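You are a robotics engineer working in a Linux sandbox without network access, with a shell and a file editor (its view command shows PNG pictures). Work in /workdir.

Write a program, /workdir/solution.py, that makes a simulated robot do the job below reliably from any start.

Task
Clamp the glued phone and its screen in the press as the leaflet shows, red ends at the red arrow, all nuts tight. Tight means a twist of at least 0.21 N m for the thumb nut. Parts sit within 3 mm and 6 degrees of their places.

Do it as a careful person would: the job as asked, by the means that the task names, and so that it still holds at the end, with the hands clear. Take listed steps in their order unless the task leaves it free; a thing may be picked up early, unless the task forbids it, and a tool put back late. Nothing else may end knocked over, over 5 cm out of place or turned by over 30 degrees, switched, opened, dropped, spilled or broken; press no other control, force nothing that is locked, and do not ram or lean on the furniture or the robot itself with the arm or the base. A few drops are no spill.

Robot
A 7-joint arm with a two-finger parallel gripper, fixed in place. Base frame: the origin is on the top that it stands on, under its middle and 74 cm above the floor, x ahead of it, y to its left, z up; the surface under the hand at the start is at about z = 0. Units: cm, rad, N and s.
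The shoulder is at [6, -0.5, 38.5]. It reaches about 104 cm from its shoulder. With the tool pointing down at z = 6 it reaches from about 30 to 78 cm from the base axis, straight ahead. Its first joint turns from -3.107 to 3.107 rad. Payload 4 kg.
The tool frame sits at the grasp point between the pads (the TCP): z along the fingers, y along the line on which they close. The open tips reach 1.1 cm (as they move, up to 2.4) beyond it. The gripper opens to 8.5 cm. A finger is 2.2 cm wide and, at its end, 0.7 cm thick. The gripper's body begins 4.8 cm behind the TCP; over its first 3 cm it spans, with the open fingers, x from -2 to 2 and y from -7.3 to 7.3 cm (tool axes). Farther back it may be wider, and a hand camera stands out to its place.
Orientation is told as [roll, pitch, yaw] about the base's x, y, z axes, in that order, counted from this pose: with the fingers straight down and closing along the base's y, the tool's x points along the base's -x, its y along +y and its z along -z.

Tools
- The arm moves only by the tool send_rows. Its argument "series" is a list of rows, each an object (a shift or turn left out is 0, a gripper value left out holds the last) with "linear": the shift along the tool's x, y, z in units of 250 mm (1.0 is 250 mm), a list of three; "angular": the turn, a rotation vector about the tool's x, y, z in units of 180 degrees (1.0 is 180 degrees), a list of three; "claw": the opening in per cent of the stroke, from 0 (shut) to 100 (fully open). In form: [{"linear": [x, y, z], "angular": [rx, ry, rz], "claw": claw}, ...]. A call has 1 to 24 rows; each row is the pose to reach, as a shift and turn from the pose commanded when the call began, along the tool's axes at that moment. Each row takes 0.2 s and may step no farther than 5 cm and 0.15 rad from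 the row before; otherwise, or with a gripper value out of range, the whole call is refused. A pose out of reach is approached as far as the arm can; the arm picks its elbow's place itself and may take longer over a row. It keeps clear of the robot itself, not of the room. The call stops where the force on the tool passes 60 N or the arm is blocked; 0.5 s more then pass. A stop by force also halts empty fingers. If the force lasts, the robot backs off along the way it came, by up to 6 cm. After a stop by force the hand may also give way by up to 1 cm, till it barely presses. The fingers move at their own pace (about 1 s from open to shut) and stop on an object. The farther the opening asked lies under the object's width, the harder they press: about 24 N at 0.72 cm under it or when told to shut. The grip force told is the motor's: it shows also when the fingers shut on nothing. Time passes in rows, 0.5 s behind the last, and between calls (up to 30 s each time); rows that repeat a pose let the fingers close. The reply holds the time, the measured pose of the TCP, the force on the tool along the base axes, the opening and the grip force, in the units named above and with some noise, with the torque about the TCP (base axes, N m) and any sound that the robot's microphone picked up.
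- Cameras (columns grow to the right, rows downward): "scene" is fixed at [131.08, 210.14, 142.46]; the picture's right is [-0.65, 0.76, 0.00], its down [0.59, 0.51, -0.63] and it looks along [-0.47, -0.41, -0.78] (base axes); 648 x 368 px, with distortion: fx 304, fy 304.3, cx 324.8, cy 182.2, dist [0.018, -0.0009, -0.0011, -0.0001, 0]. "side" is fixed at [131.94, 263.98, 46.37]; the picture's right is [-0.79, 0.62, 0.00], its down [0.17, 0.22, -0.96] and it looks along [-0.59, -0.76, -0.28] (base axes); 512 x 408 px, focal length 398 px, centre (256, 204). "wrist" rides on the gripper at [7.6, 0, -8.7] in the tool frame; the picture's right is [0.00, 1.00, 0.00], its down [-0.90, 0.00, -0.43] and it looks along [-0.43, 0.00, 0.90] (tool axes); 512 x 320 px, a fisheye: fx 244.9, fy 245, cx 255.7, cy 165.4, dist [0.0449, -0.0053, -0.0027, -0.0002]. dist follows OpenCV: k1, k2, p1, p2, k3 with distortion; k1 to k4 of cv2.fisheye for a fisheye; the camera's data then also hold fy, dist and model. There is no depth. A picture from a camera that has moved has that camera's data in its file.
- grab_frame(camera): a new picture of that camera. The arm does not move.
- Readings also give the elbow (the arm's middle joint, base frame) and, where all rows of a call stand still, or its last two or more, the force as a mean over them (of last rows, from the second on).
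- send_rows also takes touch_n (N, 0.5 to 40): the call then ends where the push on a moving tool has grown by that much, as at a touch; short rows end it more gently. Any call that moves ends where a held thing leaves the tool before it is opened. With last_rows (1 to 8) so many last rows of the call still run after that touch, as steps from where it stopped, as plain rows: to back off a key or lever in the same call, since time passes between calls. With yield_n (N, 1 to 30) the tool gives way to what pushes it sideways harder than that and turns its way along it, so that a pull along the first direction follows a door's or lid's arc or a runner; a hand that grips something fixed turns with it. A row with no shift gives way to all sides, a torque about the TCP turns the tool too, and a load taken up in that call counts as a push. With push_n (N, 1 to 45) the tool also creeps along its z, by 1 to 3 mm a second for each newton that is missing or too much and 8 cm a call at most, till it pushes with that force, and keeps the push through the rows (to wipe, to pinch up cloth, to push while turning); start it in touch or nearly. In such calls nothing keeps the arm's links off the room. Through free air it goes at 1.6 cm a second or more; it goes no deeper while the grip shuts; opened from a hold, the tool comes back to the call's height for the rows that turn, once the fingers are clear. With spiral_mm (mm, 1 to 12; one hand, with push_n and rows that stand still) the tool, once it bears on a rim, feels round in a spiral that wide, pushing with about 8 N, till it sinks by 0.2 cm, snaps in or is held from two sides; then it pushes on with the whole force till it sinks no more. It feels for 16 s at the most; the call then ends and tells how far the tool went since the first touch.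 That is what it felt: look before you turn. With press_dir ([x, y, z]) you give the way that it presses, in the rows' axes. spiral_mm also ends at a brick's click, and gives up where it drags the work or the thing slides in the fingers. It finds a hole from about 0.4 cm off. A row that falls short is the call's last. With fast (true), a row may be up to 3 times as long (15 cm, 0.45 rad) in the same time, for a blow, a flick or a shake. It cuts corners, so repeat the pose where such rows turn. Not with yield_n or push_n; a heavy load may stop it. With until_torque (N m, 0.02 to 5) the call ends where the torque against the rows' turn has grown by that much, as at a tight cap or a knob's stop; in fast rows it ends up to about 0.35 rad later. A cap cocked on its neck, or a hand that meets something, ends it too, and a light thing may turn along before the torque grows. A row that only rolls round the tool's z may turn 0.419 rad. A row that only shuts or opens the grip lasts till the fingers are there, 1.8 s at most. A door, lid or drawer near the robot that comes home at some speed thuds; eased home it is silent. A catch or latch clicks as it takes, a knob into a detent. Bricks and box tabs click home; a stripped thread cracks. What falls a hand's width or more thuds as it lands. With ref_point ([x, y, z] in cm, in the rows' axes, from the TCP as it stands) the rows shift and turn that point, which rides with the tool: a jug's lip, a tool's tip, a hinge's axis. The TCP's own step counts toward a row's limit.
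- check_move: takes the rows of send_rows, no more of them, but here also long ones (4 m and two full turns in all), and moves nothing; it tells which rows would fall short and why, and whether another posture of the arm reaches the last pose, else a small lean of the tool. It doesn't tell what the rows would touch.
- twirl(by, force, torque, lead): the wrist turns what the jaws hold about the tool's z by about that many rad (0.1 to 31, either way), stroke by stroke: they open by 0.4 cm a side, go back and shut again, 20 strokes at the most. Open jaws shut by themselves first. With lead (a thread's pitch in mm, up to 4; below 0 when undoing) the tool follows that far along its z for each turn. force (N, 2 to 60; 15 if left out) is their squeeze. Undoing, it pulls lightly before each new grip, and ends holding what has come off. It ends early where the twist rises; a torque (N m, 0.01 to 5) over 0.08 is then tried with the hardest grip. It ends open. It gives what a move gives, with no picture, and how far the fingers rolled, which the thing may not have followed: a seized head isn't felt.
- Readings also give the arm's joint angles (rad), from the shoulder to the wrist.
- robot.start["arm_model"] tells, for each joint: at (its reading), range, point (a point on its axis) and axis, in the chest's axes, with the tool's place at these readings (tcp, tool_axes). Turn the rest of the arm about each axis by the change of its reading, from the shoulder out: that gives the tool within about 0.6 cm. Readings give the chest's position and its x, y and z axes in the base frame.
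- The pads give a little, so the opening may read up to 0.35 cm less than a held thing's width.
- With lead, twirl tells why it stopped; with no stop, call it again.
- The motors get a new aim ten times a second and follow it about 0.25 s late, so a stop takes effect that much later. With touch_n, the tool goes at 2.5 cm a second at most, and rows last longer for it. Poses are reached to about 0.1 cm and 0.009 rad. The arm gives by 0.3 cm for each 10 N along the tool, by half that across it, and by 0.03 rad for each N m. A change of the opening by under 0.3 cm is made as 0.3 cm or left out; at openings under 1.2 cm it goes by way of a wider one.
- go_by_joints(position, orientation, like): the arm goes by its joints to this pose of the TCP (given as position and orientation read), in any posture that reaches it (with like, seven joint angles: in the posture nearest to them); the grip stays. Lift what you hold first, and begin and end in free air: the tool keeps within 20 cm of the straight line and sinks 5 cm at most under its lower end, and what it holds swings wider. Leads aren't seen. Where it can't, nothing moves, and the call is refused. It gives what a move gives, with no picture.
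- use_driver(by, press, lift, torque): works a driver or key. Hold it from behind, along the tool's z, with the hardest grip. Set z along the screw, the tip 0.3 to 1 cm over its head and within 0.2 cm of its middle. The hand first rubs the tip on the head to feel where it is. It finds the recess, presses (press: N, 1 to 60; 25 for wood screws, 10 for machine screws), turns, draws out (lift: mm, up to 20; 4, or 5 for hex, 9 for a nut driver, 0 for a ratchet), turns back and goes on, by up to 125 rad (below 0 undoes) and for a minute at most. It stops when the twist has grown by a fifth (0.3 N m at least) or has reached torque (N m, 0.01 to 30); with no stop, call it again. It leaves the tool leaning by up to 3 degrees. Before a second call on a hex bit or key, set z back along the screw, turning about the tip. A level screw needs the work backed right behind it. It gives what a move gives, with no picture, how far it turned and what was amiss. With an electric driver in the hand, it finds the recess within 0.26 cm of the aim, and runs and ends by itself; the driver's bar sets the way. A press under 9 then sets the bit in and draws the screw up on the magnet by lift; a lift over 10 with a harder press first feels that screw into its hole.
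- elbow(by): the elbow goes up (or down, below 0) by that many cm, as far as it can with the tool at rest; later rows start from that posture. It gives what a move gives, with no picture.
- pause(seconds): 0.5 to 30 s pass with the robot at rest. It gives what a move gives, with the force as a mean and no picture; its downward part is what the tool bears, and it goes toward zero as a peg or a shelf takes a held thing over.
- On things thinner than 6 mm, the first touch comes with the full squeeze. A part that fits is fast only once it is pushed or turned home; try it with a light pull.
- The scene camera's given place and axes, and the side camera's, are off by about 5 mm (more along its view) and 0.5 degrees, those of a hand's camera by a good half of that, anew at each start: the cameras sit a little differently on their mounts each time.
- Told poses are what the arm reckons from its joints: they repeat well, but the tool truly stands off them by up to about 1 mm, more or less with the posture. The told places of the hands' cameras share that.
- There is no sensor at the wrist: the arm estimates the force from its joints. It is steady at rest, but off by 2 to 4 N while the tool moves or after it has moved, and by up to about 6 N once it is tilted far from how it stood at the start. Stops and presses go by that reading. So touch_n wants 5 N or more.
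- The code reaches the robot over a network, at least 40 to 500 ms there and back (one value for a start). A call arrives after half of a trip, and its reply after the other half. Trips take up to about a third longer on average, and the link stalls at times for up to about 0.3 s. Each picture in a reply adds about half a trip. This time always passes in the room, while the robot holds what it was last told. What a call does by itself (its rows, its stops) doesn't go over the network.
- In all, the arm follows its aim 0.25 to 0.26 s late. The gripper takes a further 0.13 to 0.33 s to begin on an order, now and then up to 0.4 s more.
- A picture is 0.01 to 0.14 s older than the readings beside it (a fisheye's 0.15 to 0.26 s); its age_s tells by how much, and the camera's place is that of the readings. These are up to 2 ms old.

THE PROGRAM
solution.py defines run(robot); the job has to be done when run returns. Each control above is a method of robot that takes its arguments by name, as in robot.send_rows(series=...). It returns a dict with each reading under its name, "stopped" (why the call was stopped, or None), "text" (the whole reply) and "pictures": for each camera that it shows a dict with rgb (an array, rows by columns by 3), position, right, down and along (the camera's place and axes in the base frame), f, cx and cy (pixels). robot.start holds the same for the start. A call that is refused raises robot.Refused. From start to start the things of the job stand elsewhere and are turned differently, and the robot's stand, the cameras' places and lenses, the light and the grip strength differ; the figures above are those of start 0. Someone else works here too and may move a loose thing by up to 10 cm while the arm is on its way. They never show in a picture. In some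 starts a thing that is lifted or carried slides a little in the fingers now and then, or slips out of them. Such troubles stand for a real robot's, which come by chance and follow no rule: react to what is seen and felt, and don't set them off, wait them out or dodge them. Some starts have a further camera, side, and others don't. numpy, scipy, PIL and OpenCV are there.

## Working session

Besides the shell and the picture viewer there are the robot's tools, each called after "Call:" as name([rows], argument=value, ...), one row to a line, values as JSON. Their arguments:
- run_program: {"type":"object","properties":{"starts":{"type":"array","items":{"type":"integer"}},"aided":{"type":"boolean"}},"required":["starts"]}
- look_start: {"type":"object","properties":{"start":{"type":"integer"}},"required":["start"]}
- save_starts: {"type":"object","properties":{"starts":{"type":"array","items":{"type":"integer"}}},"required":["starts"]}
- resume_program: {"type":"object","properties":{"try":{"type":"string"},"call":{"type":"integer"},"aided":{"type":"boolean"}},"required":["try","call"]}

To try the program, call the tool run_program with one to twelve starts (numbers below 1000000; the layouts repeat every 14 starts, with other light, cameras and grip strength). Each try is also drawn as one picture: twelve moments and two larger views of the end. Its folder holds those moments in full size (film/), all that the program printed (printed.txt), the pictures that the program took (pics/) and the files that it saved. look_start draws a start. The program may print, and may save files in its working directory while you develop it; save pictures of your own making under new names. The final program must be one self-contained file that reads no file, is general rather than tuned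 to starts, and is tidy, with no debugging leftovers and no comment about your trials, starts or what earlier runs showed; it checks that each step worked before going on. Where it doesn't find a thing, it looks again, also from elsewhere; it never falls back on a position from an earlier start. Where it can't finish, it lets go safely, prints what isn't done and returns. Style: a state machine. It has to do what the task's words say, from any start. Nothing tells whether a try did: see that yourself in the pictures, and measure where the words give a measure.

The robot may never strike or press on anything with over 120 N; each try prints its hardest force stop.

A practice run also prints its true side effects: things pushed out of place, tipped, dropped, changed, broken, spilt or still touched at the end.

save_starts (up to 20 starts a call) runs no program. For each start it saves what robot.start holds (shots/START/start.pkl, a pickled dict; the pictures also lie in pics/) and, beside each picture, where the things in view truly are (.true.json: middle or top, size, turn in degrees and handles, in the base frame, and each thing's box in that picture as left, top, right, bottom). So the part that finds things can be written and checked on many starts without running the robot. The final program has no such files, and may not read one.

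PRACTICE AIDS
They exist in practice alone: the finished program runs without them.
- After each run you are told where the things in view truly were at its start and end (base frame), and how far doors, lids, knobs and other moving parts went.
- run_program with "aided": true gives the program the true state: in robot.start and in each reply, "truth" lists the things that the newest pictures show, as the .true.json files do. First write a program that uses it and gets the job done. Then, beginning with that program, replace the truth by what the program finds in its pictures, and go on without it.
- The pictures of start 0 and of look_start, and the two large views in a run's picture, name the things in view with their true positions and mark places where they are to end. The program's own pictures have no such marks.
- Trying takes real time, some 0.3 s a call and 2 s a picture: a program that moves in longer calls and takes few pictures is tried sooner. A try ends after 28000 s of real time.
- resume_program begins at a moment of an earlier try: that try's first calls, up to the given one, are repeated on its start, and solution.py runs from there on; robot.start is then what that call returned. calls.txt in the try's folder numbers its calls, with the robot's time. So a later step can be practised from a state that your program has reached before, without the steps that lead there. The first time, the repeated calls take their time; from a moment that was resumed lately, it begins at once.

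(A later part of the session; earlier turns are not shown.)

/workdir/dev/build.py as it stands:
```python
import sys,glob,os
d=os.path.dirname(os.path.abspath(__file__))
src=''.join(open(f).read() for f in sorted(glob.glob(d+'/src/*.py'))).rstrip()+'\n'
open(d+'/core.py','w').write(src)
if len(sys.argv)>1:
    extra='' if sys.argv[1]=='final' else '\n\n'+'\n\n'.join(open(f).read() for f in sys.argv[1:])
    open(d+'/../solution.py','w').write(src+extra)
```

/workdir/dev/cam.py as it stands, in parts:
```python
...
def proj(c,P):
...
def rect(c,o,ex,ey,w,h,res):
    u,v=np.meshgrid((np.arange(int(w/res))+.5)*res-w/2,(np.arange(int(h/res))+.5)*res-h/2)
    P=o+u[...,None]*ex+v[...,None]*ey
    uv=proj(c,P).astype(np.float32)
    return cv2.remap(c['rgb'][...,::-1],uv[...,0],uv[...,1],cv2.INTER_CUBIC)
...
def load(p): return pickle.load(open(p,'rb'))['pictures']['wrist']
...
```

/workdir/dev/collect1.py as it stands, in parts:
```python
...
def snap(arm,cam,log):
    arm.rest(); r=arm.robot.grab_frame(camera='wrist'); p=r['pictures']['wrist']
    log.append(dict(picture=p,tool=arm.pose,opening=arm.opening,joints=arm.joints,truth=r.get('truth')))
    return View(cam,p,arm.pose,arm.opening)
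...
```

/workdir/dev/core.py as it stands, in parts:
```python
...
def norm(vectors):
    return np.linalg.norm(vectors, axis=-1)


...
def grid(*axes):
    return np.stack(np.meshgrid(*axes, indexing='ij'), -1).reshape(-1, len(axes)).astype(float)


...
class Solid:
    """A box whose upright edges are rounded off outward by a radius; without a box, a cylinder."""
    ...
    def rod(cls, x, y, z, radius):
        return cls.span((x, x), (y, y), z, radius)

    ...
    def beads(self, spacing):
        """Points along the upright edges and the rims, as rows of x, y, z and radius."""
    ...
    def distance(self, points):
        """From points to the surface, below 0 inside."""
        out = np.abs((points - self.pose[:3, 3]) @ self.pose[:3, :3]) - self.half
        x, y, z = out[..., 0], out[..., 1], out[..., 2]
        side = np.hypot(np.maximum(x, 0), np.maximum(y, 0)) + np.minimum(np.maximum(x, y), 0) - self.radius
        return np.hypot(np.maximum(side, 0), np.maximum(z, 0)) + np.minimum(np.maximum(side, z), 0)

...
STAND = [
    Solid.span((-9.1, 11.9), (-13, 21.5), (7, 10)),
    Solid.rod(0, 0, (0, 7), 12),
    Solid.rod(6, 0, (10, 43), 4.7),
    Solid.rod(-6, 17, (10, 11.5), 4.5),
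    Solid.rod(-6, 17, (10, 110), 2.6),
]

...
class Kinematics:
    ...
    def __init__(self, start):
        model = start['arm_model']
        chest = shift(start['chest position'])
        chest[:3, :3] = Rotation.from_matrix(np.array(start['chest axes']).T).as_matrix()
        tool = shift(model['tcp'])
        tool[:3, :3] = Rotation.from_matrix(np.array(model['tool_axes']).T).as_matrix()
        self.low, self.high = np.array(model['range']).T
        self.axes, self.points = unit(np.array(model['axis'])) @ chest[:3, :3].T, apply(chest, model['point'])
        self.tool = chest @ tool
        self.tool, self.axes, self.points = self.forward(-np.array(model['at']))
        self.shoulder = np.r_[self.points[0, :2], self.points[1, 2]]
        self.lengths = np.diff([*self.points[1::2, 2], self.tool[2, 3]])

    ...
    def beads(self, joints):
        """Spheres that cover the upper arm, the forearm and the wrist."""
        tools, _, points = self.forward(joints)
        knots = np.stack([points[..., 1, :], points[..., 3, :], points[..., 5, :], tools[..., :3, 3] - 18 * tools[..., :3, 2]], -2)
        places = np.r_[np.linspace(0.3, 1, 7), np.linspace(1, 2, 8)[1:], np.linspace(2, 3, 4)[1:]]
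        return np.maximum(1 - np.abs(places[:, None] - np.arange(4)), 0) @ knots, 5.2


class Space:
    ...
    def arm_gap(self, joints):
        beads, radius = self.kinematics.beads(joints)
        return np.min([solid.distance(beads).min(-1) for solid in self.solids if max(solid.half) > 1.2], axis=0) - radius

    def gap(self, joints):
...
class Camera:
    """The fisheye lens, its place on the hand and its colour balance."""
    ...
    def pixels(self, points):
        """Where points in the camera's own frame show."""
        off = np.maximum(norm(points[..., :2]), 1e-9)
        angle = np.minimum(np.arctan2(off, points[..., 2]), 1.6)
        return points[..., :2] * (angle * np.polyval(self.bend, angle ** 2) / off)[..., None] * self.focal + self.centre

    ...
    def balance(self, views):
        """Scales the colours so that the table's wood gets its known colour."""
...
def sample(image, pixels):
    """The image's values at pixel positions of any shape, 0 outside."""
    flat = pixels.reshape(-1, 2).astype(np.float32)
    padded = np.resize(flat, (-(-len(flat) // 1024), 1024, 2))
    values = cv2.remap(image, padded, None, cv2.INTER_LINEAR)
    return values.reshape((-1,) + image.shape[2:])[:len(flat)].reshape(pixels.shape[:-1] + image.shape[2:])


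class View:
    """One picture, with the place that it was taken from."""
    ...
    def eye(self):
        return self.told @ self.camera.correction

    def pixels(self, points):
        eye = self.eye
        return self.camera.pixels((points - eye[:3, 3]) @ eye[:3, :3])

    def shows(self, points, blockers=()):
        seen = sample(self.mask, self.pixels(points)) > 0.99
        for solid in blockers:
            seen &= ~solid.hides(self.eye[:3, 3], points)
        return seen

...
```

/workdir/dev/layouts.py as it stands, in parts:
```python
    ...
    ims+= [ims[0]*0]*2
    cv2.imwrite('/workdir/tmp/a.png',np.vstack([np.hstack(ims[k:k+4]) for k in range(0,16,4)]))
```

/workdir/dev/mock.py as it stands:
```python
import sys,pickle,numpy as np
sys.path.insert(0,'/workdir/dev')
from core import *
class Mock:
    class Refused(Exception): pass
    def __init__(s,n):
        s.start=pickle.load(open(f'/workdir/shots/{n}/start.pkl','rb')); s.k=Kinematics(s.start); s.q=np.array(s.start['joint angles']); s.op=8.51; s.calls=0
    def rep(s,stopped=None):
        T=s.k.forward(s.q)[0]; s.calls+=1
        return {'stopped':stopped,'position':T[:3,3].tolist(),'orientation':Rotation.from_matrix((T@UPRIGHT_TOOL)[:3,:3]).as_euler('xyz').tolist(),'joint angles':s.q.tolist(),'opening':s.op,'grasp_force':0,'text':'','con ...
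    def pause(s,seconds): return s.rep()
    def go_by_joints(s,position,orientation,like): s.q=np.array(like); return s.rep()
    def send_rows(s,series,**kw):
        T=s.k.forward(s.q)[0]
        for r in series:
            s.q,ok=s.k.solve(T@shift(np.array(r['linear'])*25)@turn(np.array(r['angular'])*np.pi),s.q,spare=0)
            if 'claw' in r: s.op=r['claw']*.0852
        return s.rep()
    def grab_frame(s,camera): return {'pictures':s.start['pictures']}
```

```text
truly, at the end (base frame, cm): press base middle [30.7, 28.5, 4.1], turned 2.0 degrees; silicone pad middle [23.6, 1.5, 0.5], turned 113.0 degrees; glued phone middle [6.1, 25.0, 1.6], turned -7.0 degrees; new screen middle [-12.1, 33.2, 1.3], turned -6.0 degrees; silicone pad middle [-0.8, 42.6, 1.1], turned 83.0 degrees; clear press plate middle [71.8, 45.8, 1.9], turned -165.0 degrees; stop peg middle [76.3, 8.4, 1.9], turned 158.0 degrees; stop peg middle [74.1, 18.6, 1.9], turned 146.0 degrees; stop peg middle [21.5, 13.5, 1.9], turned -73.0 degrees; stop peg middle [73.9, 32.4, 1.9], turned 107.0 degrees; stop peg middle [35.2, 17.4, 1.9], turned 166.0 degrees; spring bush middle [54.4, 0.4, 0.7], turned -51.0 degrees; spring bush middle [68.8, 17.2, 0.7], turned -147.0 degrees; thumb nut middle [19.7, 42.5, 0.8], turned 86.0 degrees; thumb nut middle [27.8, 40.7, 0.8], turned -179.0 degrees; thumb nut middle [46.1, 35.6, 0.8], turned 21.0 degrees
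None
[[ 1.11  0.27  0.    1.5  -0.    1.38  2.  ]] [0.51223708] None [ 1.121  0.267  0.019  1.497 -0.005  1.375  2.007]
[[ 1.11  0.27  0.    1.5  -0.    1.38  0.  ]] [0.51220463] None [ 1.112  0.269  0.007  1.499 -0.002  1.375  0.009]
[[ 1.11  0.27  0.    1.5  -0.    1.38 -2.  ]] [0.51223579] None [ 1.131  0.269  0.033  1.497 -0.009  1.375 -1.984]
[26.5 31.5] 1.5707963267948963 (42.5, 66.5, 5)
gain 64.67809296006558 722 [63. 18. 34.] [0.   0.   0.71]
None 0.017
[30.57113647 31.11429024] 1.5607965563758126 (42.29788589477539, 70.82646179199219, 5)
gain 56.778264787901364 722 [-4. 45. 34.] [0.   0.21 1.03]
there is no free way for the arm [ 1.51  0.33  0.    1.79 -0.54  0.96  1.59]
[30.57113647 31.11429024] 1.5607965563758126 (42.29788589477539, 70.82646179199219, 5)
gain 56.69427261103732 722 [-17.  40.  34.] [0.   0.21 1.03]
None 0.007
[12.53224182 29.54951477] 0.12521557602696406 (86.95718383789062, 49.29631805419922, 5)
gain 64.79314068206003 785 [-38.  41.  34.] [0.   0.08 0.94]
there is no free way for the arm [ 1.69  0.86 -1.08  1.28  0.42  1.08  0.79]
[12.53224182 29.54951477] 0.12521557602696406 (86.95718383789062, 49.29631805419922, 5)
gain 59.13283266834454 785 [-28.  31.  34.] [0.   0.08 0.94]
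there is no free way for the arm [ 1.5   0.47 -0.88  1.77 -0.06  0.85  1.15]
[12.53224182 29.54951477] 0.12521557602696406 (86.95718383789062, 49.29631805419922, 5)
gain 58.695776636110615 785 [-18. -22.  34.] [0.   0.08 0.94]
None 0.06
[31.5 26. ] 1.5707963267948963 (47.0, 69.5, 5)
gain 36.75019903097918 785 [52. -0. 34.] [0.   0.59 1.31]
None 0.021
[32. 27.] 1.5707963267948963 (46.0, 70.0, 5)
gain 26.45870672468282 785 [65. 41. 34.] [0.21 0.84 1.57]
there is no free way for the arm [ 0.6   0.73 -0.    1.09 -0.    0.87  0.  ]
[32. 27.] 1.5707963267948963 (46.0, 70.0, 5)
gain 24.126707848703745 785 [75. 21. 34.] [0.21 0.84 1.57]
there is no free way for the arm [ 0.3   0.73 -0.    1.09 -0.    0.87  0.  ]
[32. 27.] 1.5707963267948963 (46.0, 70.0, 5)
gain 23.36290058515645 785 [65. 41. 34.] [0.21 0.84 1.57]
there is no free way for the arm [ 0.43  0.95 -0.    0.65 -0.42  1.37  1.22]
[32. 27.] 1.5707963267948963 (46.0, 70.0, 5)
gain 22.033278124868307 785 [65. 41. 34.] [0.21 0.84 1.57]
there is no free way for the arm [ 0.77  0.95 -0.    0.65  0.42  1.37 -1.22]

start 9: the program ran to its end; ended at 117 s after 35 calls; force stops 0; side effects: none; picture: runs/010_start9/film.png
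truly, at the start (base frame, cm): press base middle [41.7, 29.1, 4.1], turned -17.0 degrees; silicone pad middle [81.9, 40.0, 1.4], turned 104.0 degrees; glued phone middle [60.5, 34.1, 1.2], turned -60.0 degrees; new screen middle [76.1, 52.4, 1.3], turned -151.0 degrees; silicone pad middle [63.0, -2.9, 0.5], turned -127.0 degrees; clear press plate middle [42.0, -12.6, 1.9], turned -135.0 degrees; stop peg middle [34.4, 14.2, 1.9], turned 49.0 degrees; stop peg middle [51.3, 13.0, 1.9], turned 115.0 degrees; stop peg middle [56.5, -12.5, 1.9], turned 84.0 degrees; stop peg middle [51.8, -15.4, 1.9], turned 1.0 degrees; stop peg middle [19.6, 12.5, 1.9], turned 67.0 degrees; stop peg middle [24.0, 10.9, 1.9], turned -51.0 degrees; spring bush middle [27.5, -22.2, 0.7], turned 120.0 degrees; spring bush middle [29.4, -6.5, 0.7], turned -172.0 degrees; spring bush middle [54.5, 10.5, 0.7], turned 3.0 degrees; spring bush middle [17.4, -0.5, 0.7], turned 150.0 degrees
truly, at the end (base frame, cm): press base middle [41.7, 29.1, 4.1], turned -17.0 degrees; silicone pad middle [81.9, 40.0, 1.4], turned 104.0 degrees; glued phone middle [60.5, 34.1, 1.2], turned -60.0 degrees; new screen middle [76.1, 52.4, 1.3], turned -151.0 degrees; silicone pad middle [63.0, -2.9, 0.5], turned -127.0 degrees; clear press plate middle [42.0, -12.6, 1.9], turned -135.0 degrees; stop peg middle [34.4, 14.2, 1.9], turned 49.0 degrees; stop peg middle [51.3, 13.0, 1.9], turned 115.0 degrees; stop peg middle [56.5, -12.5, 1.9], turned 84.0 degrees; stop peg middle [51.8, -15.4, 1.9], turned 1.0 degrees; stop peg middle [19.6, 12.5, 1.9], turned 67.0 degrees; stop peg middle [24.0, 10.9, 1.9], turned -51.0 degrees; spring bush middle [27.5, -22.2, 0.7], turned 120.0 degrees; spring bush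 middle [29.4, -6.5, 0.7], turned -172.0 degrees; spring bush middle [54.5, 10.5, 0.7], turned 3.0 degrees; spring bush middle [17.4, -0.5, 0.7], turned 150.0 degrees
  0.    1.5  -0.    1.38  0.  ]] [0.50944625] None [ 0.429  0.267  0.035  1.497 -0.012  1.377  0.017]
[[ 0.41  0.27  0.    1.5  -0.    1.38 -2.  ]] [0.50944868] None [ 0.421  0.267  0.021  1.501 -0.005  1.372 -1.988]
[56.99999619 12.49998474] 0.7853981633974484 (70.35711669921875, 42.072853088378906, 5)
gain 51.4340414128548 751 [ 18. -30.  34.] [0.   0.21 0.85]
None 0.031
[56.75000381 12.24999237] 0.7853981633974484 (70.71067810058594, 42.072853088378906, 5)
gain 49.13558047560552 751 [75. 21. 34.] [0.   0.29 1.21]
there is no free way for the arm [ 0.3   0.73 -0.    1.09 -0.    0.87  0.  ]
[56.75000381 12.24999237] 0.7853981633974484 (70.71067810058594, 42.072853088378906, 5)
gain 46.111779737495965 751 [65. 41. 34.] [0.   0.29 1.21]
there is no free way for the arm [ 0.6   0.73 -0.    1.09 -0.    0.87  0.  ]
[56.75000381 12.24999237] 0.7853981633974484 (70.71067810058594, 42.072853088378906, 5)
gain 49.13558047560552 751 [75. 21. 34.] [0.   0.29 1.21]
there is no free way for the arm [ 0.3   0.73 -0.    1.09 -0.    0.87  0.  ]
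[56.75000381 12.24999237] 0.7853981633974484 (70.71067810058594, 42.072853088378906, 5)
gain 46.111779737495965 751 [65. 41. 34.] [0.   0.29 1.21]
there is no free way for the arm [ 0.6   0.73 -0.    1.09 -0.    0.87  0.  ]
[56.75000381 12.24999237] 0.7853981633974484 (70.71067810058594, 42.072853088378906, 5)
gain 42.33462628495312 751 [78. -0. 34.] [0.   0.29 1.21]
there is no free way for the arm [-0.    0.73 -0.    1.09 -0.    0.87  0.  ]
[56.75000381 12.24999237] 0.7853981633974484 (70.71067810058594, 42.072853088378906, 5)
gain 40.726474222170545 751 [75. 21. 34.] [0.   0.29 1.21]
there is no free way for the arm [ 0.47  0.95 -0.    0.65  0.42  1.37 -1.22]
[56.75000381 12.24999237] 0.7853981633974484 (70.71067810058594, 42.072853088378906, 5)
gain 40.38111605400414 751 [63. 18. 34.] [0.   0.29 1.21]
None 0.011
[53.25000763 15.74999237] 0.7853981633974484 (70.71067810058594, 47.0225944519043, 5)
gain 25.905423273221803 751 [51. 56. 34.] [0.   0.41 1.31]
there is no free way for the arm [ 0.9   0.73 -0.    1.09 -0.    0.87  0.  ]
[53.25000763 15.74999237] 0.7853981633974484 (70.71067810058594, 47.0225944519043, 5)
gain 25.507008896435252 751 [ 9. 46. 34.] [0.   0.41 1.31]
None 0.038
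[51.28274536 17.38484192] 0.77638942179901 (70.72055053710938, 49.20244216918945, 5)
gain 24.788778284461472 751 [-18. -22.  34.] [0.18 0.55 1.51]
the arm was blocked (forearm on something outside); the commanded pose is now the measured one 1.067

start 10: the program ran to its end; ended at 70 s after 33 calls; force stops 0; side effects: none; picture: runs/010_start10/film.png
truly, at the start (base frame, cm): press base middle [31.6, 25.9, 4.1], turned 3.0 degrees; silicone pad middle [-15.8, 46.8, 1.2], turned 151.0 degrees; glued phone middle [15.9, 11.9, 0.4], turned 5.0 degrees; new screen middle [-9.1, 31.9, 1.3], turned -9.0 degrees; silicone pad middle [3.8, 45.7, 1.2], turned -97.0 degrees; clear press plate middle [60.5, 39.1, 1.9], turned 7.0 degrees; stop peg middle [67.4, 17.2, 1.9], turned 173.0 degrees; stop peg middle [51.9, 5.7, 1.9], turned -117.0 degrees; stop peg middle [32.6, 38.2, 1.9], turned -78.0 degrees; stop peg middle [59.8, 17.1, 1.9], turned -147.0 degrees; stop peg middle [25.9, 7.3, 1.9], turned -164.0 degrees; stop peg middle [44.0, 6.5, 1.9], turned 19.0 degrees; spring bush middle [42.2, 10.7, 0.7], turned 75.0 degrees; spring bush middle [71.2, 15.8, 0.7], turned 86.0 degrees; spring bush middle [72.0, 27.2, 0.7], turned -140.0 degrees; spring bush middle [77.5, 32.9, 0.7], turned 30.0 degrees
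truly, at the end (base frame, cm): press base middle [31.6, 25.9, 4.1], turned 3.0 degrees; silicone pad middle [-15.8, 46.8, 1.2], turned 151.0 degrees; glued phone middle [15.9, 11.9, 0.4], turned 5.0 degrees; new screen middle [-9.1, 31.9, 1.3], turned -9.0 degrees; silicone pad middle [3.8, 45.7, 1.2], turned -97.0 degrees; clear press plate middle [60.5, 39.1, 1.9], turned 7.0 degrees; stop peg middle [67.4, 17.2, 1.9], turned 173.0 degrees; stop peg middle [51.9, 5.7, 1.9], turned -117.0 degrees; stop peg middle [59.8, 17.1, 1.9], turned -147.0 degrees; stop peg middle [25.9, 7.3, 1.9], turned -164.0 degrees; stop peg middle [44.0, 6.5, 1.9], turned 19.0 degrees; spring bush middle [42.2, 10.7, 0.7], turned 75.0 degrees; spring bush middle [71.2, 15.8, 0.7], turned 86.0 degrees; spring bush middle [72.0, 27.2, 0.7], turned -140.0 degrees; spring bush middle [77.5, 32.9, 0.7], turned 30.0 degrees; thumb nut middle [25.8, 40.8, 0.8], turned 56.0 degrees
258] None [ 0.749  0.267  0.049  1.499 -0.012  1.375  0.019]
[[ 0.71  0.27  0.    1.5  -0.    1.38 -2.  ]] [0.50972231] None [ 0.716  0.267  0.003  1.501  0.     1.372 -1.995]
[31.91186523 31.37310219] 1.5517509965753038 (42.40182876586914, 71.12042999267578, 5)
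gain 76.59619761318785 724 [-1. 31. 34.] [0.   0.   0.77]
None 0.068
[20.7760849  20.99473953] 1.5517509965753038 (52.99038314819336, 82.0565414428711, 5)
gain 76.45789956828935 724 [-28.  31.  34.] [0.   0.   0.75]
there is no free way for the arm [ 1.5   0.47 -0.88  1.77 -0.06  0.85  1.15]
[20.7760849  20.99473953] 1.5517509965753038 (52.99038314819336, 82.0565414428711, 5)
gain 68.5837680137772 724 [-18. -22.  34.] [0.   0.   0.75]
None 0.08
[31.72626495 21.6290226 ] 1.5517509965753038 (52.147682189941406, 71.12042999267578, 5)
gain 60.53517161412743 409 [78. -0. 34.] [0.   0.21 1.11]
there is no free way for the arm [-0.    0.73 -0.    1.09 -0.    0.87  0.  ]
[31.72626495 21.6290226 ] 1.5517509965753038 (52.147682189941406, 71.12042999267578, 5)
gain 57.59644054016386 409 [78. -0. 34.] [0.   0.21 1.11]
there is no free way for the arm [ 0.17  0.95 -0.    0.65  0.42  1.37 -1.22]
[31.72626495 21.6290226 ] 1.5517509965753038 (52.147682189941406, 71.12042999267578, 5)
gain 56.611472433749086 409 [75. 21. 34.] [0.   0.21 1.11]
there is no free way for the arm [ 0.3   0.73 -0.    1.09 -0.    0.87  0.  ]
[31.72626495 21.6290226 ] 1.5517509965753038 (52.147682189941406, 71.12042999267578, 5)
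gain 56.36771798300862 409 [66. -0. 34.] [0.   0.21 1.11]
there is no free way for the arm [-0.    0.46 -0.    1.59 -0.    0.65  0.  ]
[31.72626495 21.6290226 ] 1.5517509965753038 (52.147682189941406, 71.12042999267578, 5)
gain 55.77640224139626 409 [66. -0. 34.] [0.   0.21 1.11]
there is no free way for the arm [ 0.21  0.62  0.    1.3   0.47  1.1  -1.4 ]
[31.72626495 21.6290226 ] 1.5517509965753038 (52.147682189941406, 71.12042999267578, 5)
gain 53.976670247349375 409 [75. 21. 34.] [0.   0.21 1.11]
there is no free way for the arm [ 0.47  0.95 -0.    0.65  0.42  1.37 -1.22]
[31.72626495 21.6290226 ] 1.5517509965753038 (52.147682189941406, 71.12042999267578, 5)
gain 51.4499987670783 409 [ 63. -18.  34.] [0.   0.21 1.11]
there is no free way for the arm [-0.3   0.46 -0.    1.59 -0.    0.65  0.  ]
[31.72626495 21.6290226 ] 1.5517509965753038 (52.147682189941406, 71.12042999267578, 5)
gain 51.06246134386656 409 [52. -0. 34.] [0.   0.21 1.11]
there is no free way for the arm [ 0.28  0.33  0.    1.79  0.54  0.96 -1.58]

start 11: the program ran to its end; ended at 101 s after 21 calls; force stops 0; side effects: none; picture: runs/010_start11/film.png
truly, at the start (base frame, cm): press base middle [49.4, 15.6, 4.1], turned -139.0 degrees; silicone pad middle [95.3, 27.7, 1.2], turned 142.0 degrees; glued phone middle [56.0, 38.4, 0.4], turned 23.0 degrees; new screen middle [85.3, 40.1, 1.3], turned -146.0 degrees; silicone pad middle [70.3, 25.2, 1.7], turned 125.0 degrees; clear press plate middle [37.7, -23.6, 1.9], turned 51.0 degrees; stop peg middle [65.2, 4.7, 1.9], turned -15.0 degrees; stop peg middle [27.3, -18.6, 1.9], turned 68.0 degrees; stop peg middle [67.5, 1.9, 1.9], turned 18.0 degrees; stop peg middle [37.9, 18.5, 1.9], turned 98.0 degrees; stop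 peg middle [43.9, -9.7, 1.9], turned 40.0 degrees; stop peg middle [24.7, -21.2, 1.9], turned -102.0 degrees; spring bush middle [29.2, 18.1, 0.7], turned -43.0 degrees; spring bush middle [55.4, -10.8, 0.7], turned -51.0 degrees; spring bush middle [24.8, -3.4, 0.7], turned 83.0 degrees; spring bush middle [17.5, -4.6, 0.7], turned -179.0 degrees
truly, at the end (base frame, cm): press base middle [49.4, 15.6, 4.1], turned -139.0 degrees; silicone pad middle [95.3, 27.7, 1.2], turned 142.0 degrees; glued phone middle [56.0, 38.4, 0.4], turned 23.0 degrees; new screen middle [85.3, 40.1, 1.3], turned -146.0 degrees; silicone pad middle [70.3, 25.2, 1.7], turned 125.0 degrees; clear press plate middle [37.7, -23.6, 1.9], turned 51.0 degrees; stop peg middle [65.2, 4.7, 1.9], turned -15.0 degrees; stop peg middle [67.5, 1.9, 1.9], turned 18.0 degrees; stop peg middle [37.9, 18.5, 1.9], turned 98.0 degrees; thumb nut middle [66.0, 16.1, 0.8], turned 144.0 degrees; thumb nut middle [70.1, 7.7, 0.8], turned -26.0 degrees; stacking board middle [81.5, 32.0, 0.6], turned -146.0 degrees
0.50953635] None [ 0.264  0.269  0.038  1.496 -0.01   1.379  0.014]
[[ 0.24  0.27  0.    1.5  -0.    1.38 -2.  ]] [0.50955007] None [ 0.243  0.265  0.01   1.501 -0.002  1.372 -1.993]
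[56.50000381 12.5       ] 0.7853981633974484 (70.00357055664062, 42.42640686035156, 5)
gain 50.23727102363874 750 [65. 41. 34.] [0.   0.19 0.93]
there is no free way for the arm [ 0.6   0.73 -0.    1.09 -0.    0.87  0.  ]
[56.50000381 12.5       ] 0.7853981633974484 (70.00357055664062, 42.42640686035156, 5)
gain 47.66429550370971 750 [75. 21. 34.] [0.   0.19 0.93]
there is no free way for the arm [ 0.3   0.73 -0.    1.09 -0.    0.87  0.  ]
[56.50000381 12.5       ] 0.7853981633974484 (70.00357055664062, 42.42640686035156, 5)
gain 46.131726530264636 750 [ 18. -30.  34.] [0.   0.19 0.93]
None 0.056
[56.24999237 12.24998474] 0.7853981633974484 (70.35711669921875, 42.42640686035156, 5)
gain 50.23727102363874 750 [65. 41. 34.] [0.   0.25 1.25]
there is no free way for the arm [ 0.6   0.73 -0.    1.09 -0.    0.87  0.  ]
[56.24999237 12.24998474] 0.7853981633974484 (70.35711669921875, 42.42640686035156, 5)
gain 47.66429550370971 750 [75. 21. 34.] [0.   0.25 1.25]
there is no free way for the arm [ 0.3   0.73 -0.    1.09 -0.    0.87  0.  ]
[56.24999237 12.24998474] 0.7853981633974484 (70.35711669921875, 42.42640686035156, 5)
gain 41.293027257242834 750 [51. 56. 34.] [0.   0.25 1.25]
there is no free way for the arm [ 0.9   0.73 -0.    1.09 -0.    0.87  0.  ]
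[56.24999237 12.24998474] 0.7853981633974484 (70.35711669921875, 42.42640686035156, 5)
gain 40.44964997750083 750 [65. 41. 34.] [0.   0.25 1.25]
there is no free way for the arm [ 0.43  0.95 -0.    0.65 -0.42  1.37  1.22]
[56.24999237 12.24998474] 0.7853981633974484 (70.35711669921875, 42.42640686035156, 5)
gain 39.00519918988026 750 [56. 34. 34.] [0.   0.25 1.25]
None 0.024
[56.24999619 12.24998474] 0.7853981633974484 (70.35711669921875, 42.42640686035156, 5)
gain 21.36262493816627 750 [75. 21. 34.] [0.   0.5  1.42]
there is no free way for the arm [ 0.47  0.95 -0.    0.65  0.42  1.37 -1.22]
[56.24999619 12.24998474] 0.7853981633974484 (70.35711669921875, 42.42640686035156, 5)
gain 21.124768149208315 750 [78. -0. 34.] [0.   0.5  1.42]
there is no free way for the arm [-0.    0.73 -0.    1.09 -0.    0.87  0.  ]
[56.24999619 12.24998474] 0.7853981633974484 (70.35711669921875, 42.42640686035156, 5)
gain 19.680569288612137 750 [65. 41. 34.] [0.   0.5  1.42]
there is no free way for the arm [ 0.77  0.95 -0.    0.65  0.42  1.37 -1.22]
```

```bash
cd /workdir; cat runs/010_start2/calls.txt | cut -c1-220 | tail -14; cat runs/010_start4/calls.txt | cut -c1-250; ls runs/010_start2
```

```text
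10 19.7 s grab_frame
11 23.7 s go_by_joints
12 24.8 s pause
13 24.9 s grab_frame
14 27.8 s go_by_joints
15 29.8 s go_by_joints
16 31.9 s go_by_joints
17 33.0 s pause
18 33.1 s grab_frame
19 65.6 s go_by_joints
20 68.0 s go_by_joints
21 69.8 s go_by_joints
22 70.9 s pause
23 71.0 s grab_frame
1 1.6 s send_rows
2 2.8 s go_by_joints
3 4.4 s go_by_joints
calls.txt
film
film.png
pics
printed.txt
solution.py
survey.pkl
```

View /workdir/runs/010_start9/film.png

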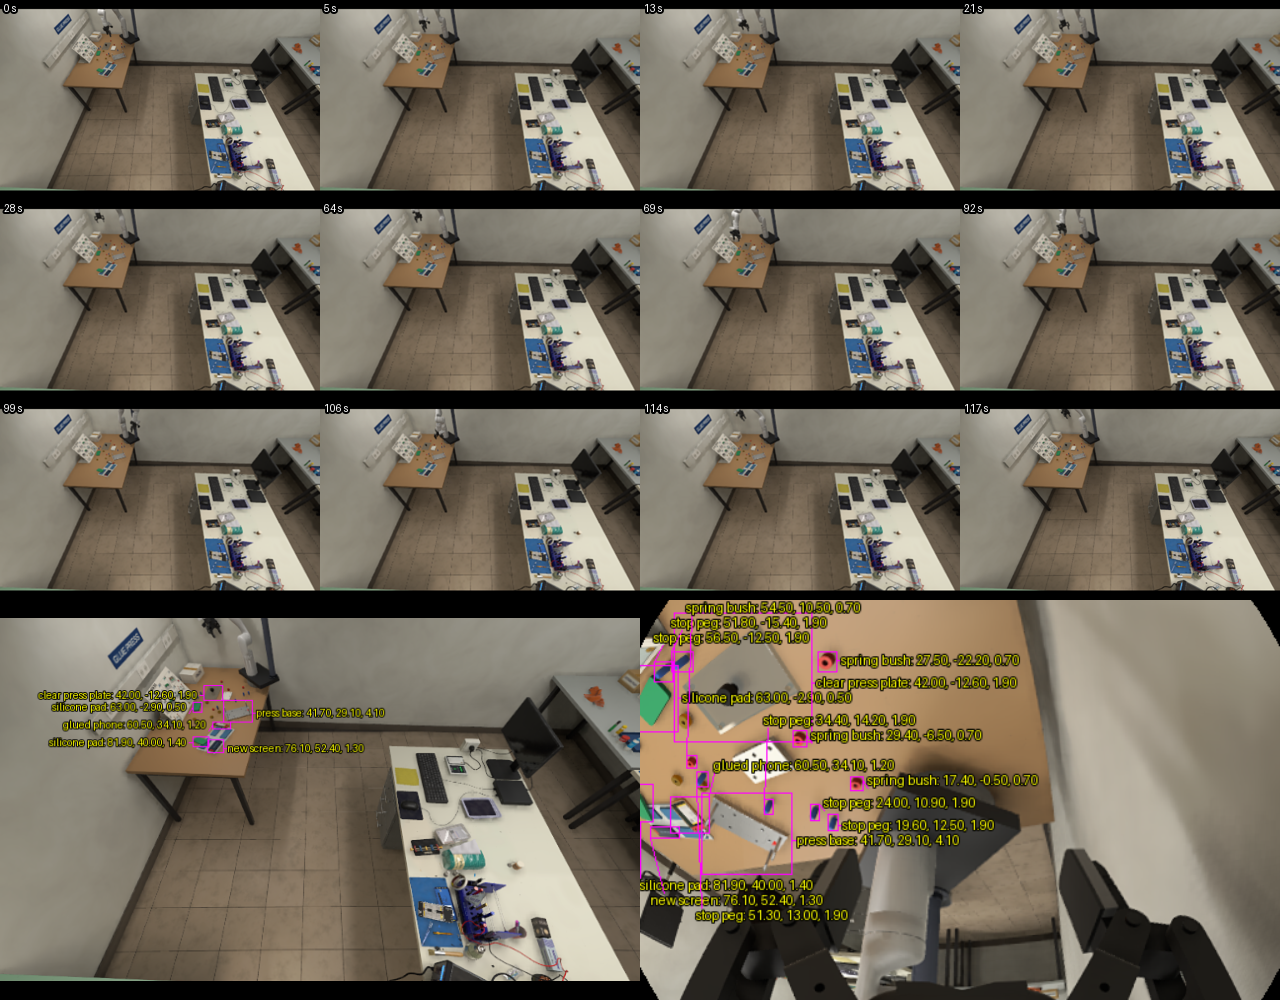

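```bash
cd /workdir; python3 - <<'E'
import cv2,numpy as np,glob,pickle,sys
sys.path.insert(0,'dev'); from cam import *
ims=[]
for n in range(34):
    s=pickle.load(open(f'shots/{n}/start.pkl','rb'))
    for k in ('side','scene'):
        if k not in s['pictures']: continue
        c=s['pictures'][k]; a=proj(c,[-6,17,125]); b=proj(c,[-6,17,0]); h,w=c['rgb'].shape[:2]
        if 0<a[0]<w and 0<a[1]<h and (b-a)[1]>0: ims.append((np.linalg.norm(a-b),n,k,c))
ims.sort(key=lambda t:-t[0]); out=[]
for d,n,k,c in ims[:6]:
    print(d,n,k,c['position'])
    v=np.array([-6,17,0])-c['position']; v[2]=0; v/=np.linalg.norm(v); ex=np.cross(v,[0,0,1])
    im=rect(c,np.array([-6,17,65.]),ex,np.array([0,0,-1.]),110,150,.22)
    for z in range(0,140,20): cv2.putText(im,str(z),(5,int((140-z)/.22)),0,.5,(255,0,255),1)
    out.append(im)
cv2.imwrite('tmp/a.png',np.vstack([np.hstack(out[:3]),np.hstack(out[3:6])]))
E
```

```text
228.42683932044284 20 side [-141.96  179.53   72.34]
225.0255292138555 24 side [-184.11   48.51   45.63]
221.6054422166741 10 side [-224.09   41.81   59.87]
186.41564378943028 8 side [  90.49 -168.96   94.17]
157.1413428273971 23 side [159.11 243.21  57.83]Traceback (most recent call last):
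  File "<stdin>", line 17, in <module>
    return _nx.concatenate(arrs, 0, dtype=dtype, casting=casting)
           ~~~~~~~~~~~~~~~^^^^^^^^^^^^^^^^^^^^^^^^^^^^^^^^^^^^^^^
ValueError: all the input array dimensions except for the concatenation axis must match exactly, but along dimension 1, the array at index 0 has size 1500 and the array at index 1 has size 1000
```

View /workdir/tmp/a.png

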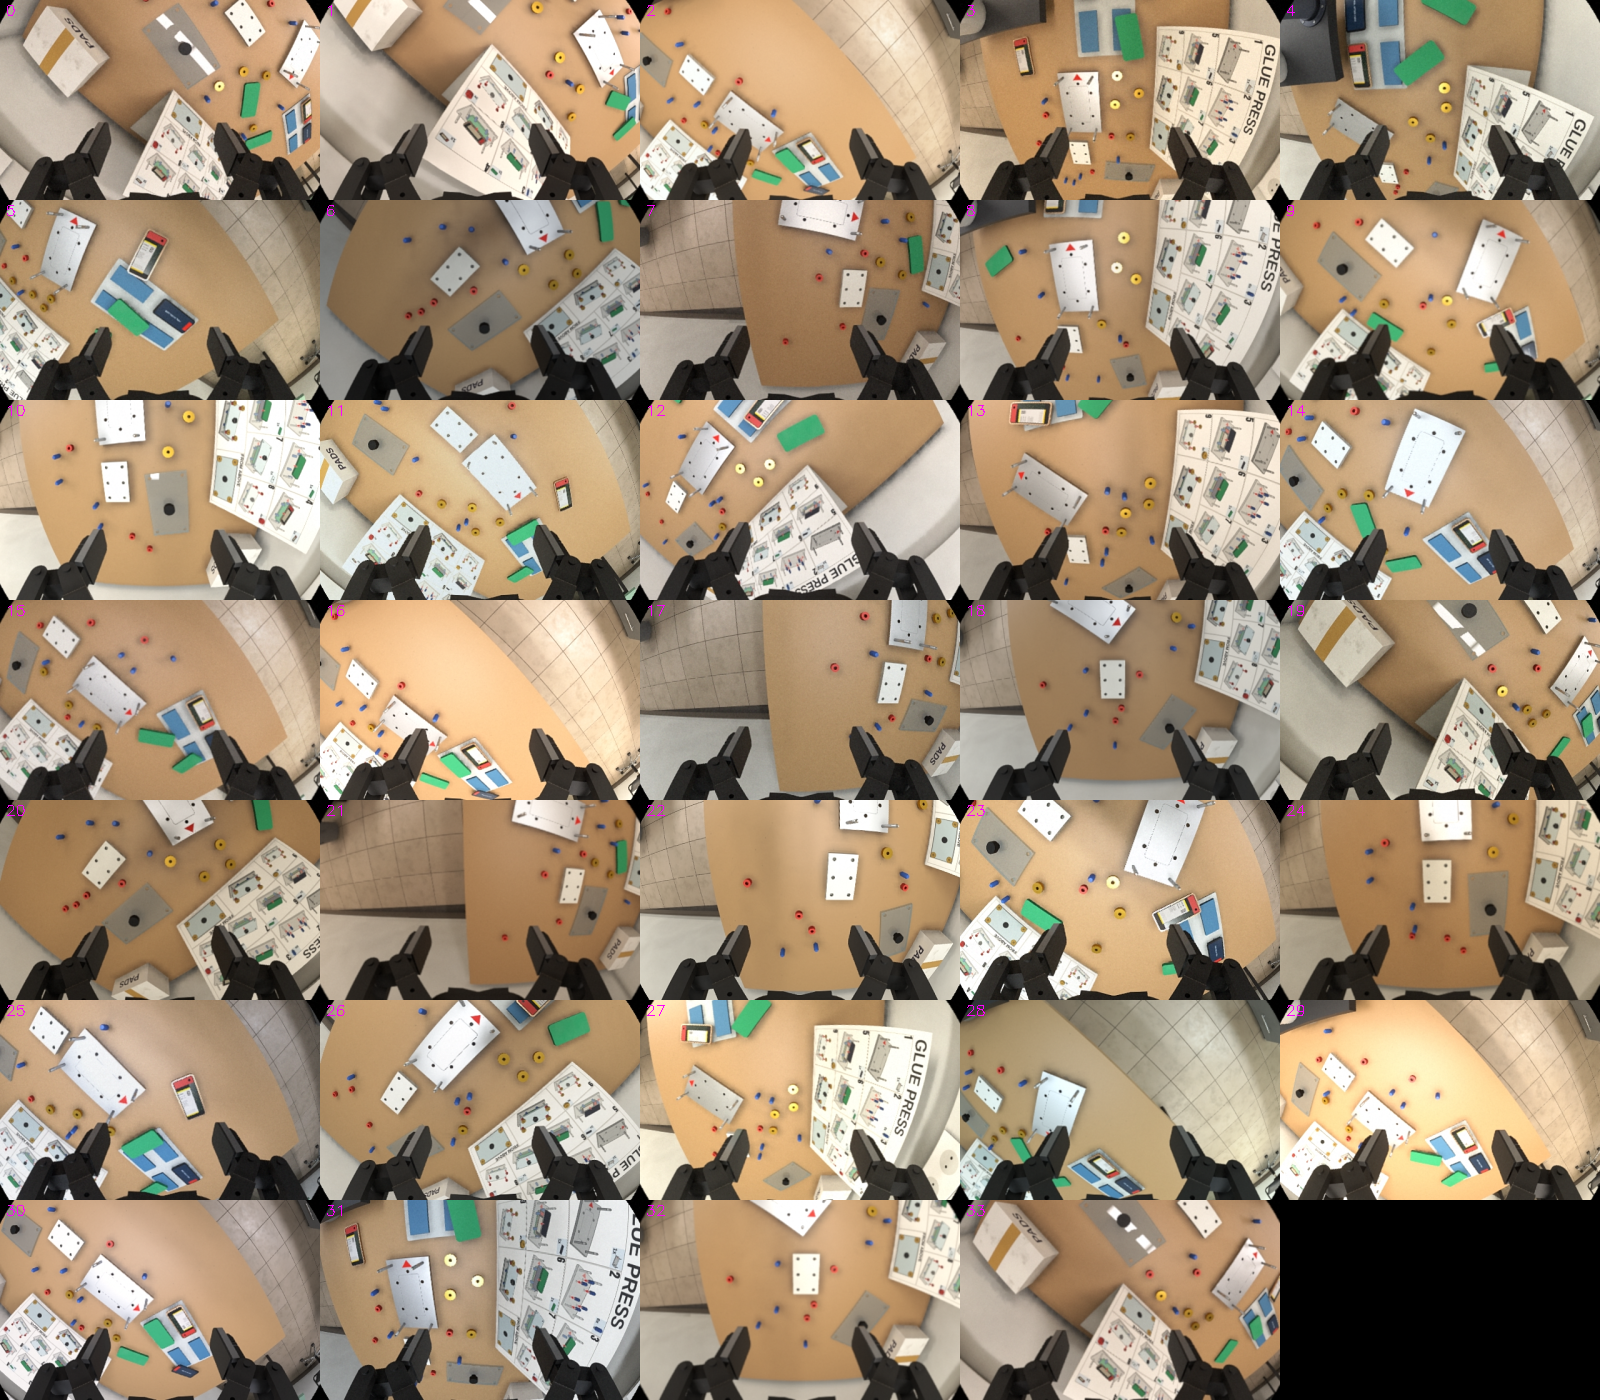

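```bash
cd /workdir; python3 - <<'E'
import cv2,numpy as np,glob,pickle,sys
sys.path.insert(0,'dev'); from cam import *
out=[]
for n in (20,24,10,8):
    c=pickle.load(open(f'shots/{n}/start.pkl','rb'))['pictures']['side']
    v=np.array([-6,17,0])-c['position']; v[2]=0; v/=np.linalg.norm(v); ex=np.cross(v,[0,0,1])
    im=rect(c,np.array([-6,17,65.]),ex,np.array([0,0,-1.]),90,150,.25)
    for z in range(0,140,20): cv2.putText(im,str(z),(5,int((140-z)/.25)),0,.5,(255,0,255),1)
    out.append(im)
cv2.imwrite('tmp/a.png',np.hstack(out))
E
```

```text
(no output)
```

View /workdir/tmp/a.png

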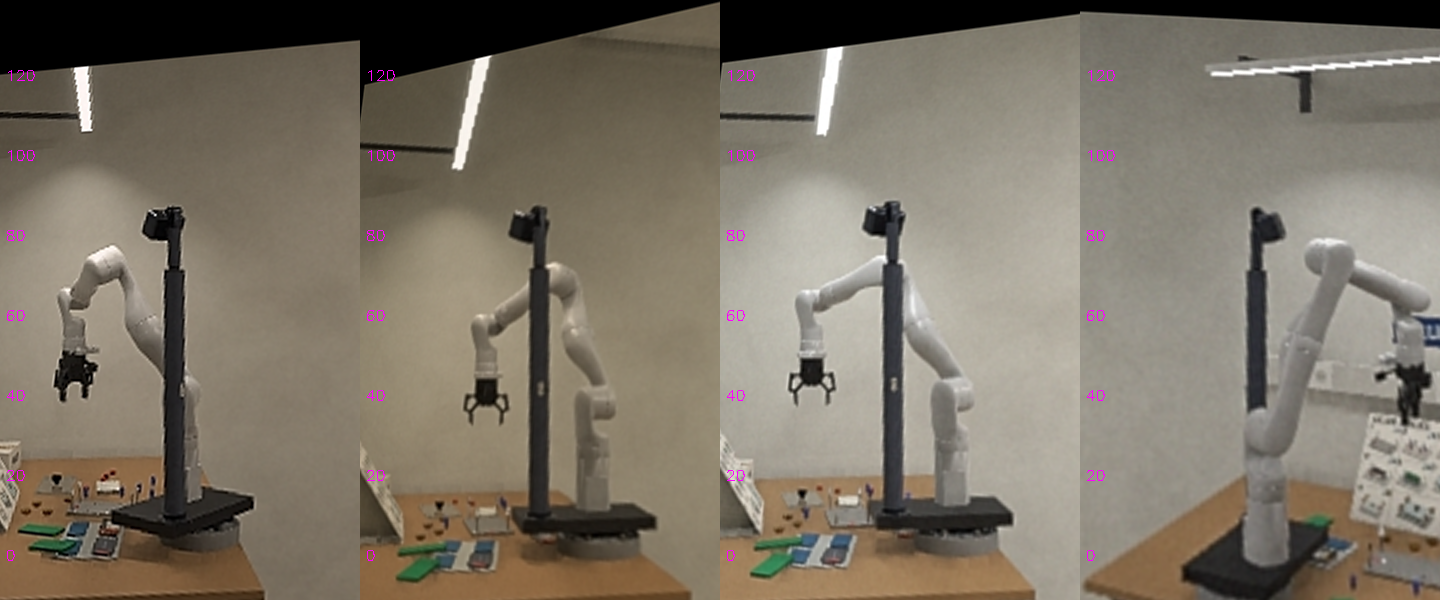

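```bash
cd /workdir; python3 - <<'E'
import re
p='dev/src/20_robot.py'; s=open(p).read()
s=s.replace("""    Solid.rod(-6, 17, (10, 110), 2.6),
""","""    Solid.rod(-6, 17, (10, 88), 2.6),
    Solid.rod(-3.5, 19, (77, 89), 7),
""")
s=s.replace("""        places = np.r_[np.linspace(0.3, 1, 7), np.linspace(1, 2, 8)[1:], np.linspace(2, 3, 4)[1:]]
        return np.maximum(1 - np.abs(places[:, None] - np.arange(4)), 0) @ knots, 5.2
""","""        places = np.r_[np.linspace(0.45, 1, 6), np.linspace(1, 2, 8)[1:], np.linspace(2, 3, 4)[1:]]
        radii = np.interp(places, (0.45, 1, 1.4, 2, 3), (5.5, 7.5, 5.2, 6.2, 4.8))
        return np.maximum(1 - np.abs(places[:, None] - np.arange(4)), 0) @ knots, radii
""")
s=s.replace("""        beads, radius = self.kinematics.beads(joints)
        return np.min([solid.distance(beads).min(-1) for solid in self.solids if max(solid.half) > 1.2], axis=0) - radius
""","""        beads, radii = self.kinematics.beads(joints)
        return np.min([(solid.distance(beads) - radii).min(-1) for solid in self.solids if max(solid.half) > 1.2], axis=0)
""")
open(p,'w').write(s)
E
python3 dev/build.py
cat > dev/data.py <<'E'
import sys,pickle,glob,numpy as np,cv2
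sys.path.insert(0,'/workdir/dev')
from core import *
def load_survey(path):
    log=pickle.load(open(path,'rb')); cam=Camera(log[0]['picture'],log[0]['tool'])
    views=[View(cam,e['picture'],e['tool'],e['opening']) for e in log]; cam.balance(views[:4])
    truth=[]
    for e in log:
        tr=e.get('truth') or []
        for t in tr:
            if not any(o['name']==t['name'] and np.hypot(*(np.array(o['centre'][:2])-t['centre'][:2]))<1.0 for o in truth): truth.append(t)
    return cam,views,truth
def sheet(ims,nc,path='/workdir/tmp/a.png'):
    ims=[np.clip(i,0,255).astype(np.uint8) for i in ims]; ims=[np.dstack([i]*3) if i.ndim==2 else i for i in ims]
    h=max(i.shape[0] for i in ims); w=max(i.shape[1] for i in ims)
    ims=[np.pad(i,((0,h-i.shape[0]),(0,w-i.shape[1]),(0,0))) for i in ims]
    while len(ims)%nc: ims.append(np.zeros_like(ims[0]))
    cv2.imwrite(path,np.vstack([np.hstack(ims[k:k+nc]) for k in range(0,len(ims),nc)])[...,::-1])
E
cat > tmp/t3.py <<'E'
from data import *
ims=[]
for n in (0,1,3,8,10,9):
    cam,views,truth=load_survey(f'/workdir/runs/010_start{n}/survey.pkl')
    axis=np.arange(-100,150,1.0); pts=grid(axis,axis,[0])
    for vs in (views[:4],views):
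        seen=np.array([v.shows(pts,STAND)&(norm(pts-v.eye[:3,3])<135) for v in vs]); 
        col=np.array([sample(v.colours,v.pixels(pts)) for v in vs]); wood=np.array([sample(v.wood,v.pixels(pts)) for v in vs])
        w=seen/np.maximum(seen.sum(0),1)
        ims+= [(col*w[...,None]).sum(0).reshape(250,250,3)*150,(wood*w).sum(0).reshape(250,250)*255]
    print(n,[ (t['name'],t['centre'],t['yaw'],t['size']) for t in truth if t['name'] not in('stop peg','spring bush','thumb nut','silicone pad','glued phone','new screen','press base','clear press plate')], len(truth))
sheet(ims,6)
E
PYTHONPATH=dev python3 tmp/t3.py
```

```text
Traceback (most recent call last):
  File "/workdir/tmp/t3.py", line 1, in <module>
    from data import *
  File "/workdir/dev/data.py", line 1, in <module>
    import sys,pickle,glob,numpy as np,cv2
ModuleNotFoundError: No module named 'cv2'
```

View /workdir/tmp/a.png

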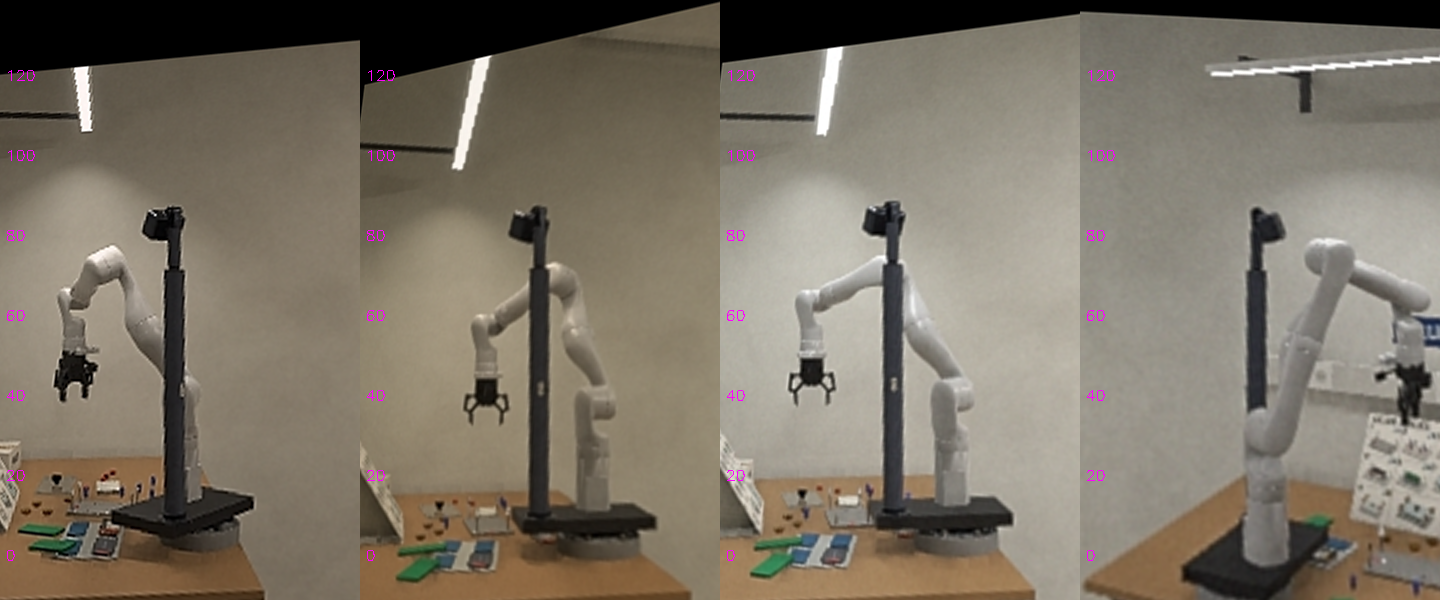

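```bash
cd /workdir; cat > py <<'E'
#!/bin/sh
PYTHONPATH=/workdir/dev:$PYTHONPATH exec python3 "$@"
E
chmod +x py; rm tmp/a.png
./py tmp/t3.py
```

```text
0 [('stacking board', [72.7, 41.0, 0.6], -144.0, [29.4, 16.4, 1.2])] 21
1 [('stop stand', [29.0, 9.2, 0.8], -135.0, [11.8, 7.3, 1.5]), ('stacking board', [63.3, 51.7, 0.6], -149.0, [29.4, 16.4, 1.2])] 21
3 [('stacking board', [7.4, 35.3, 0.6], 2.0, [29.4, 16.4, 1.2])] 21
8 [('stacking board', [-1.1, 30.3, 0.6], -7.0, [29.4, 16.4, 1.2])] 21
10 [] 20
9 [('press leaflet', [77.7, -9.8, 13.3], -135.0, [42.0, 19.3, 26.5]), ('stacking board', [71.5, 44.8, 0.6], -151.0, [29.4, 16.4, 1.2])] 22
```

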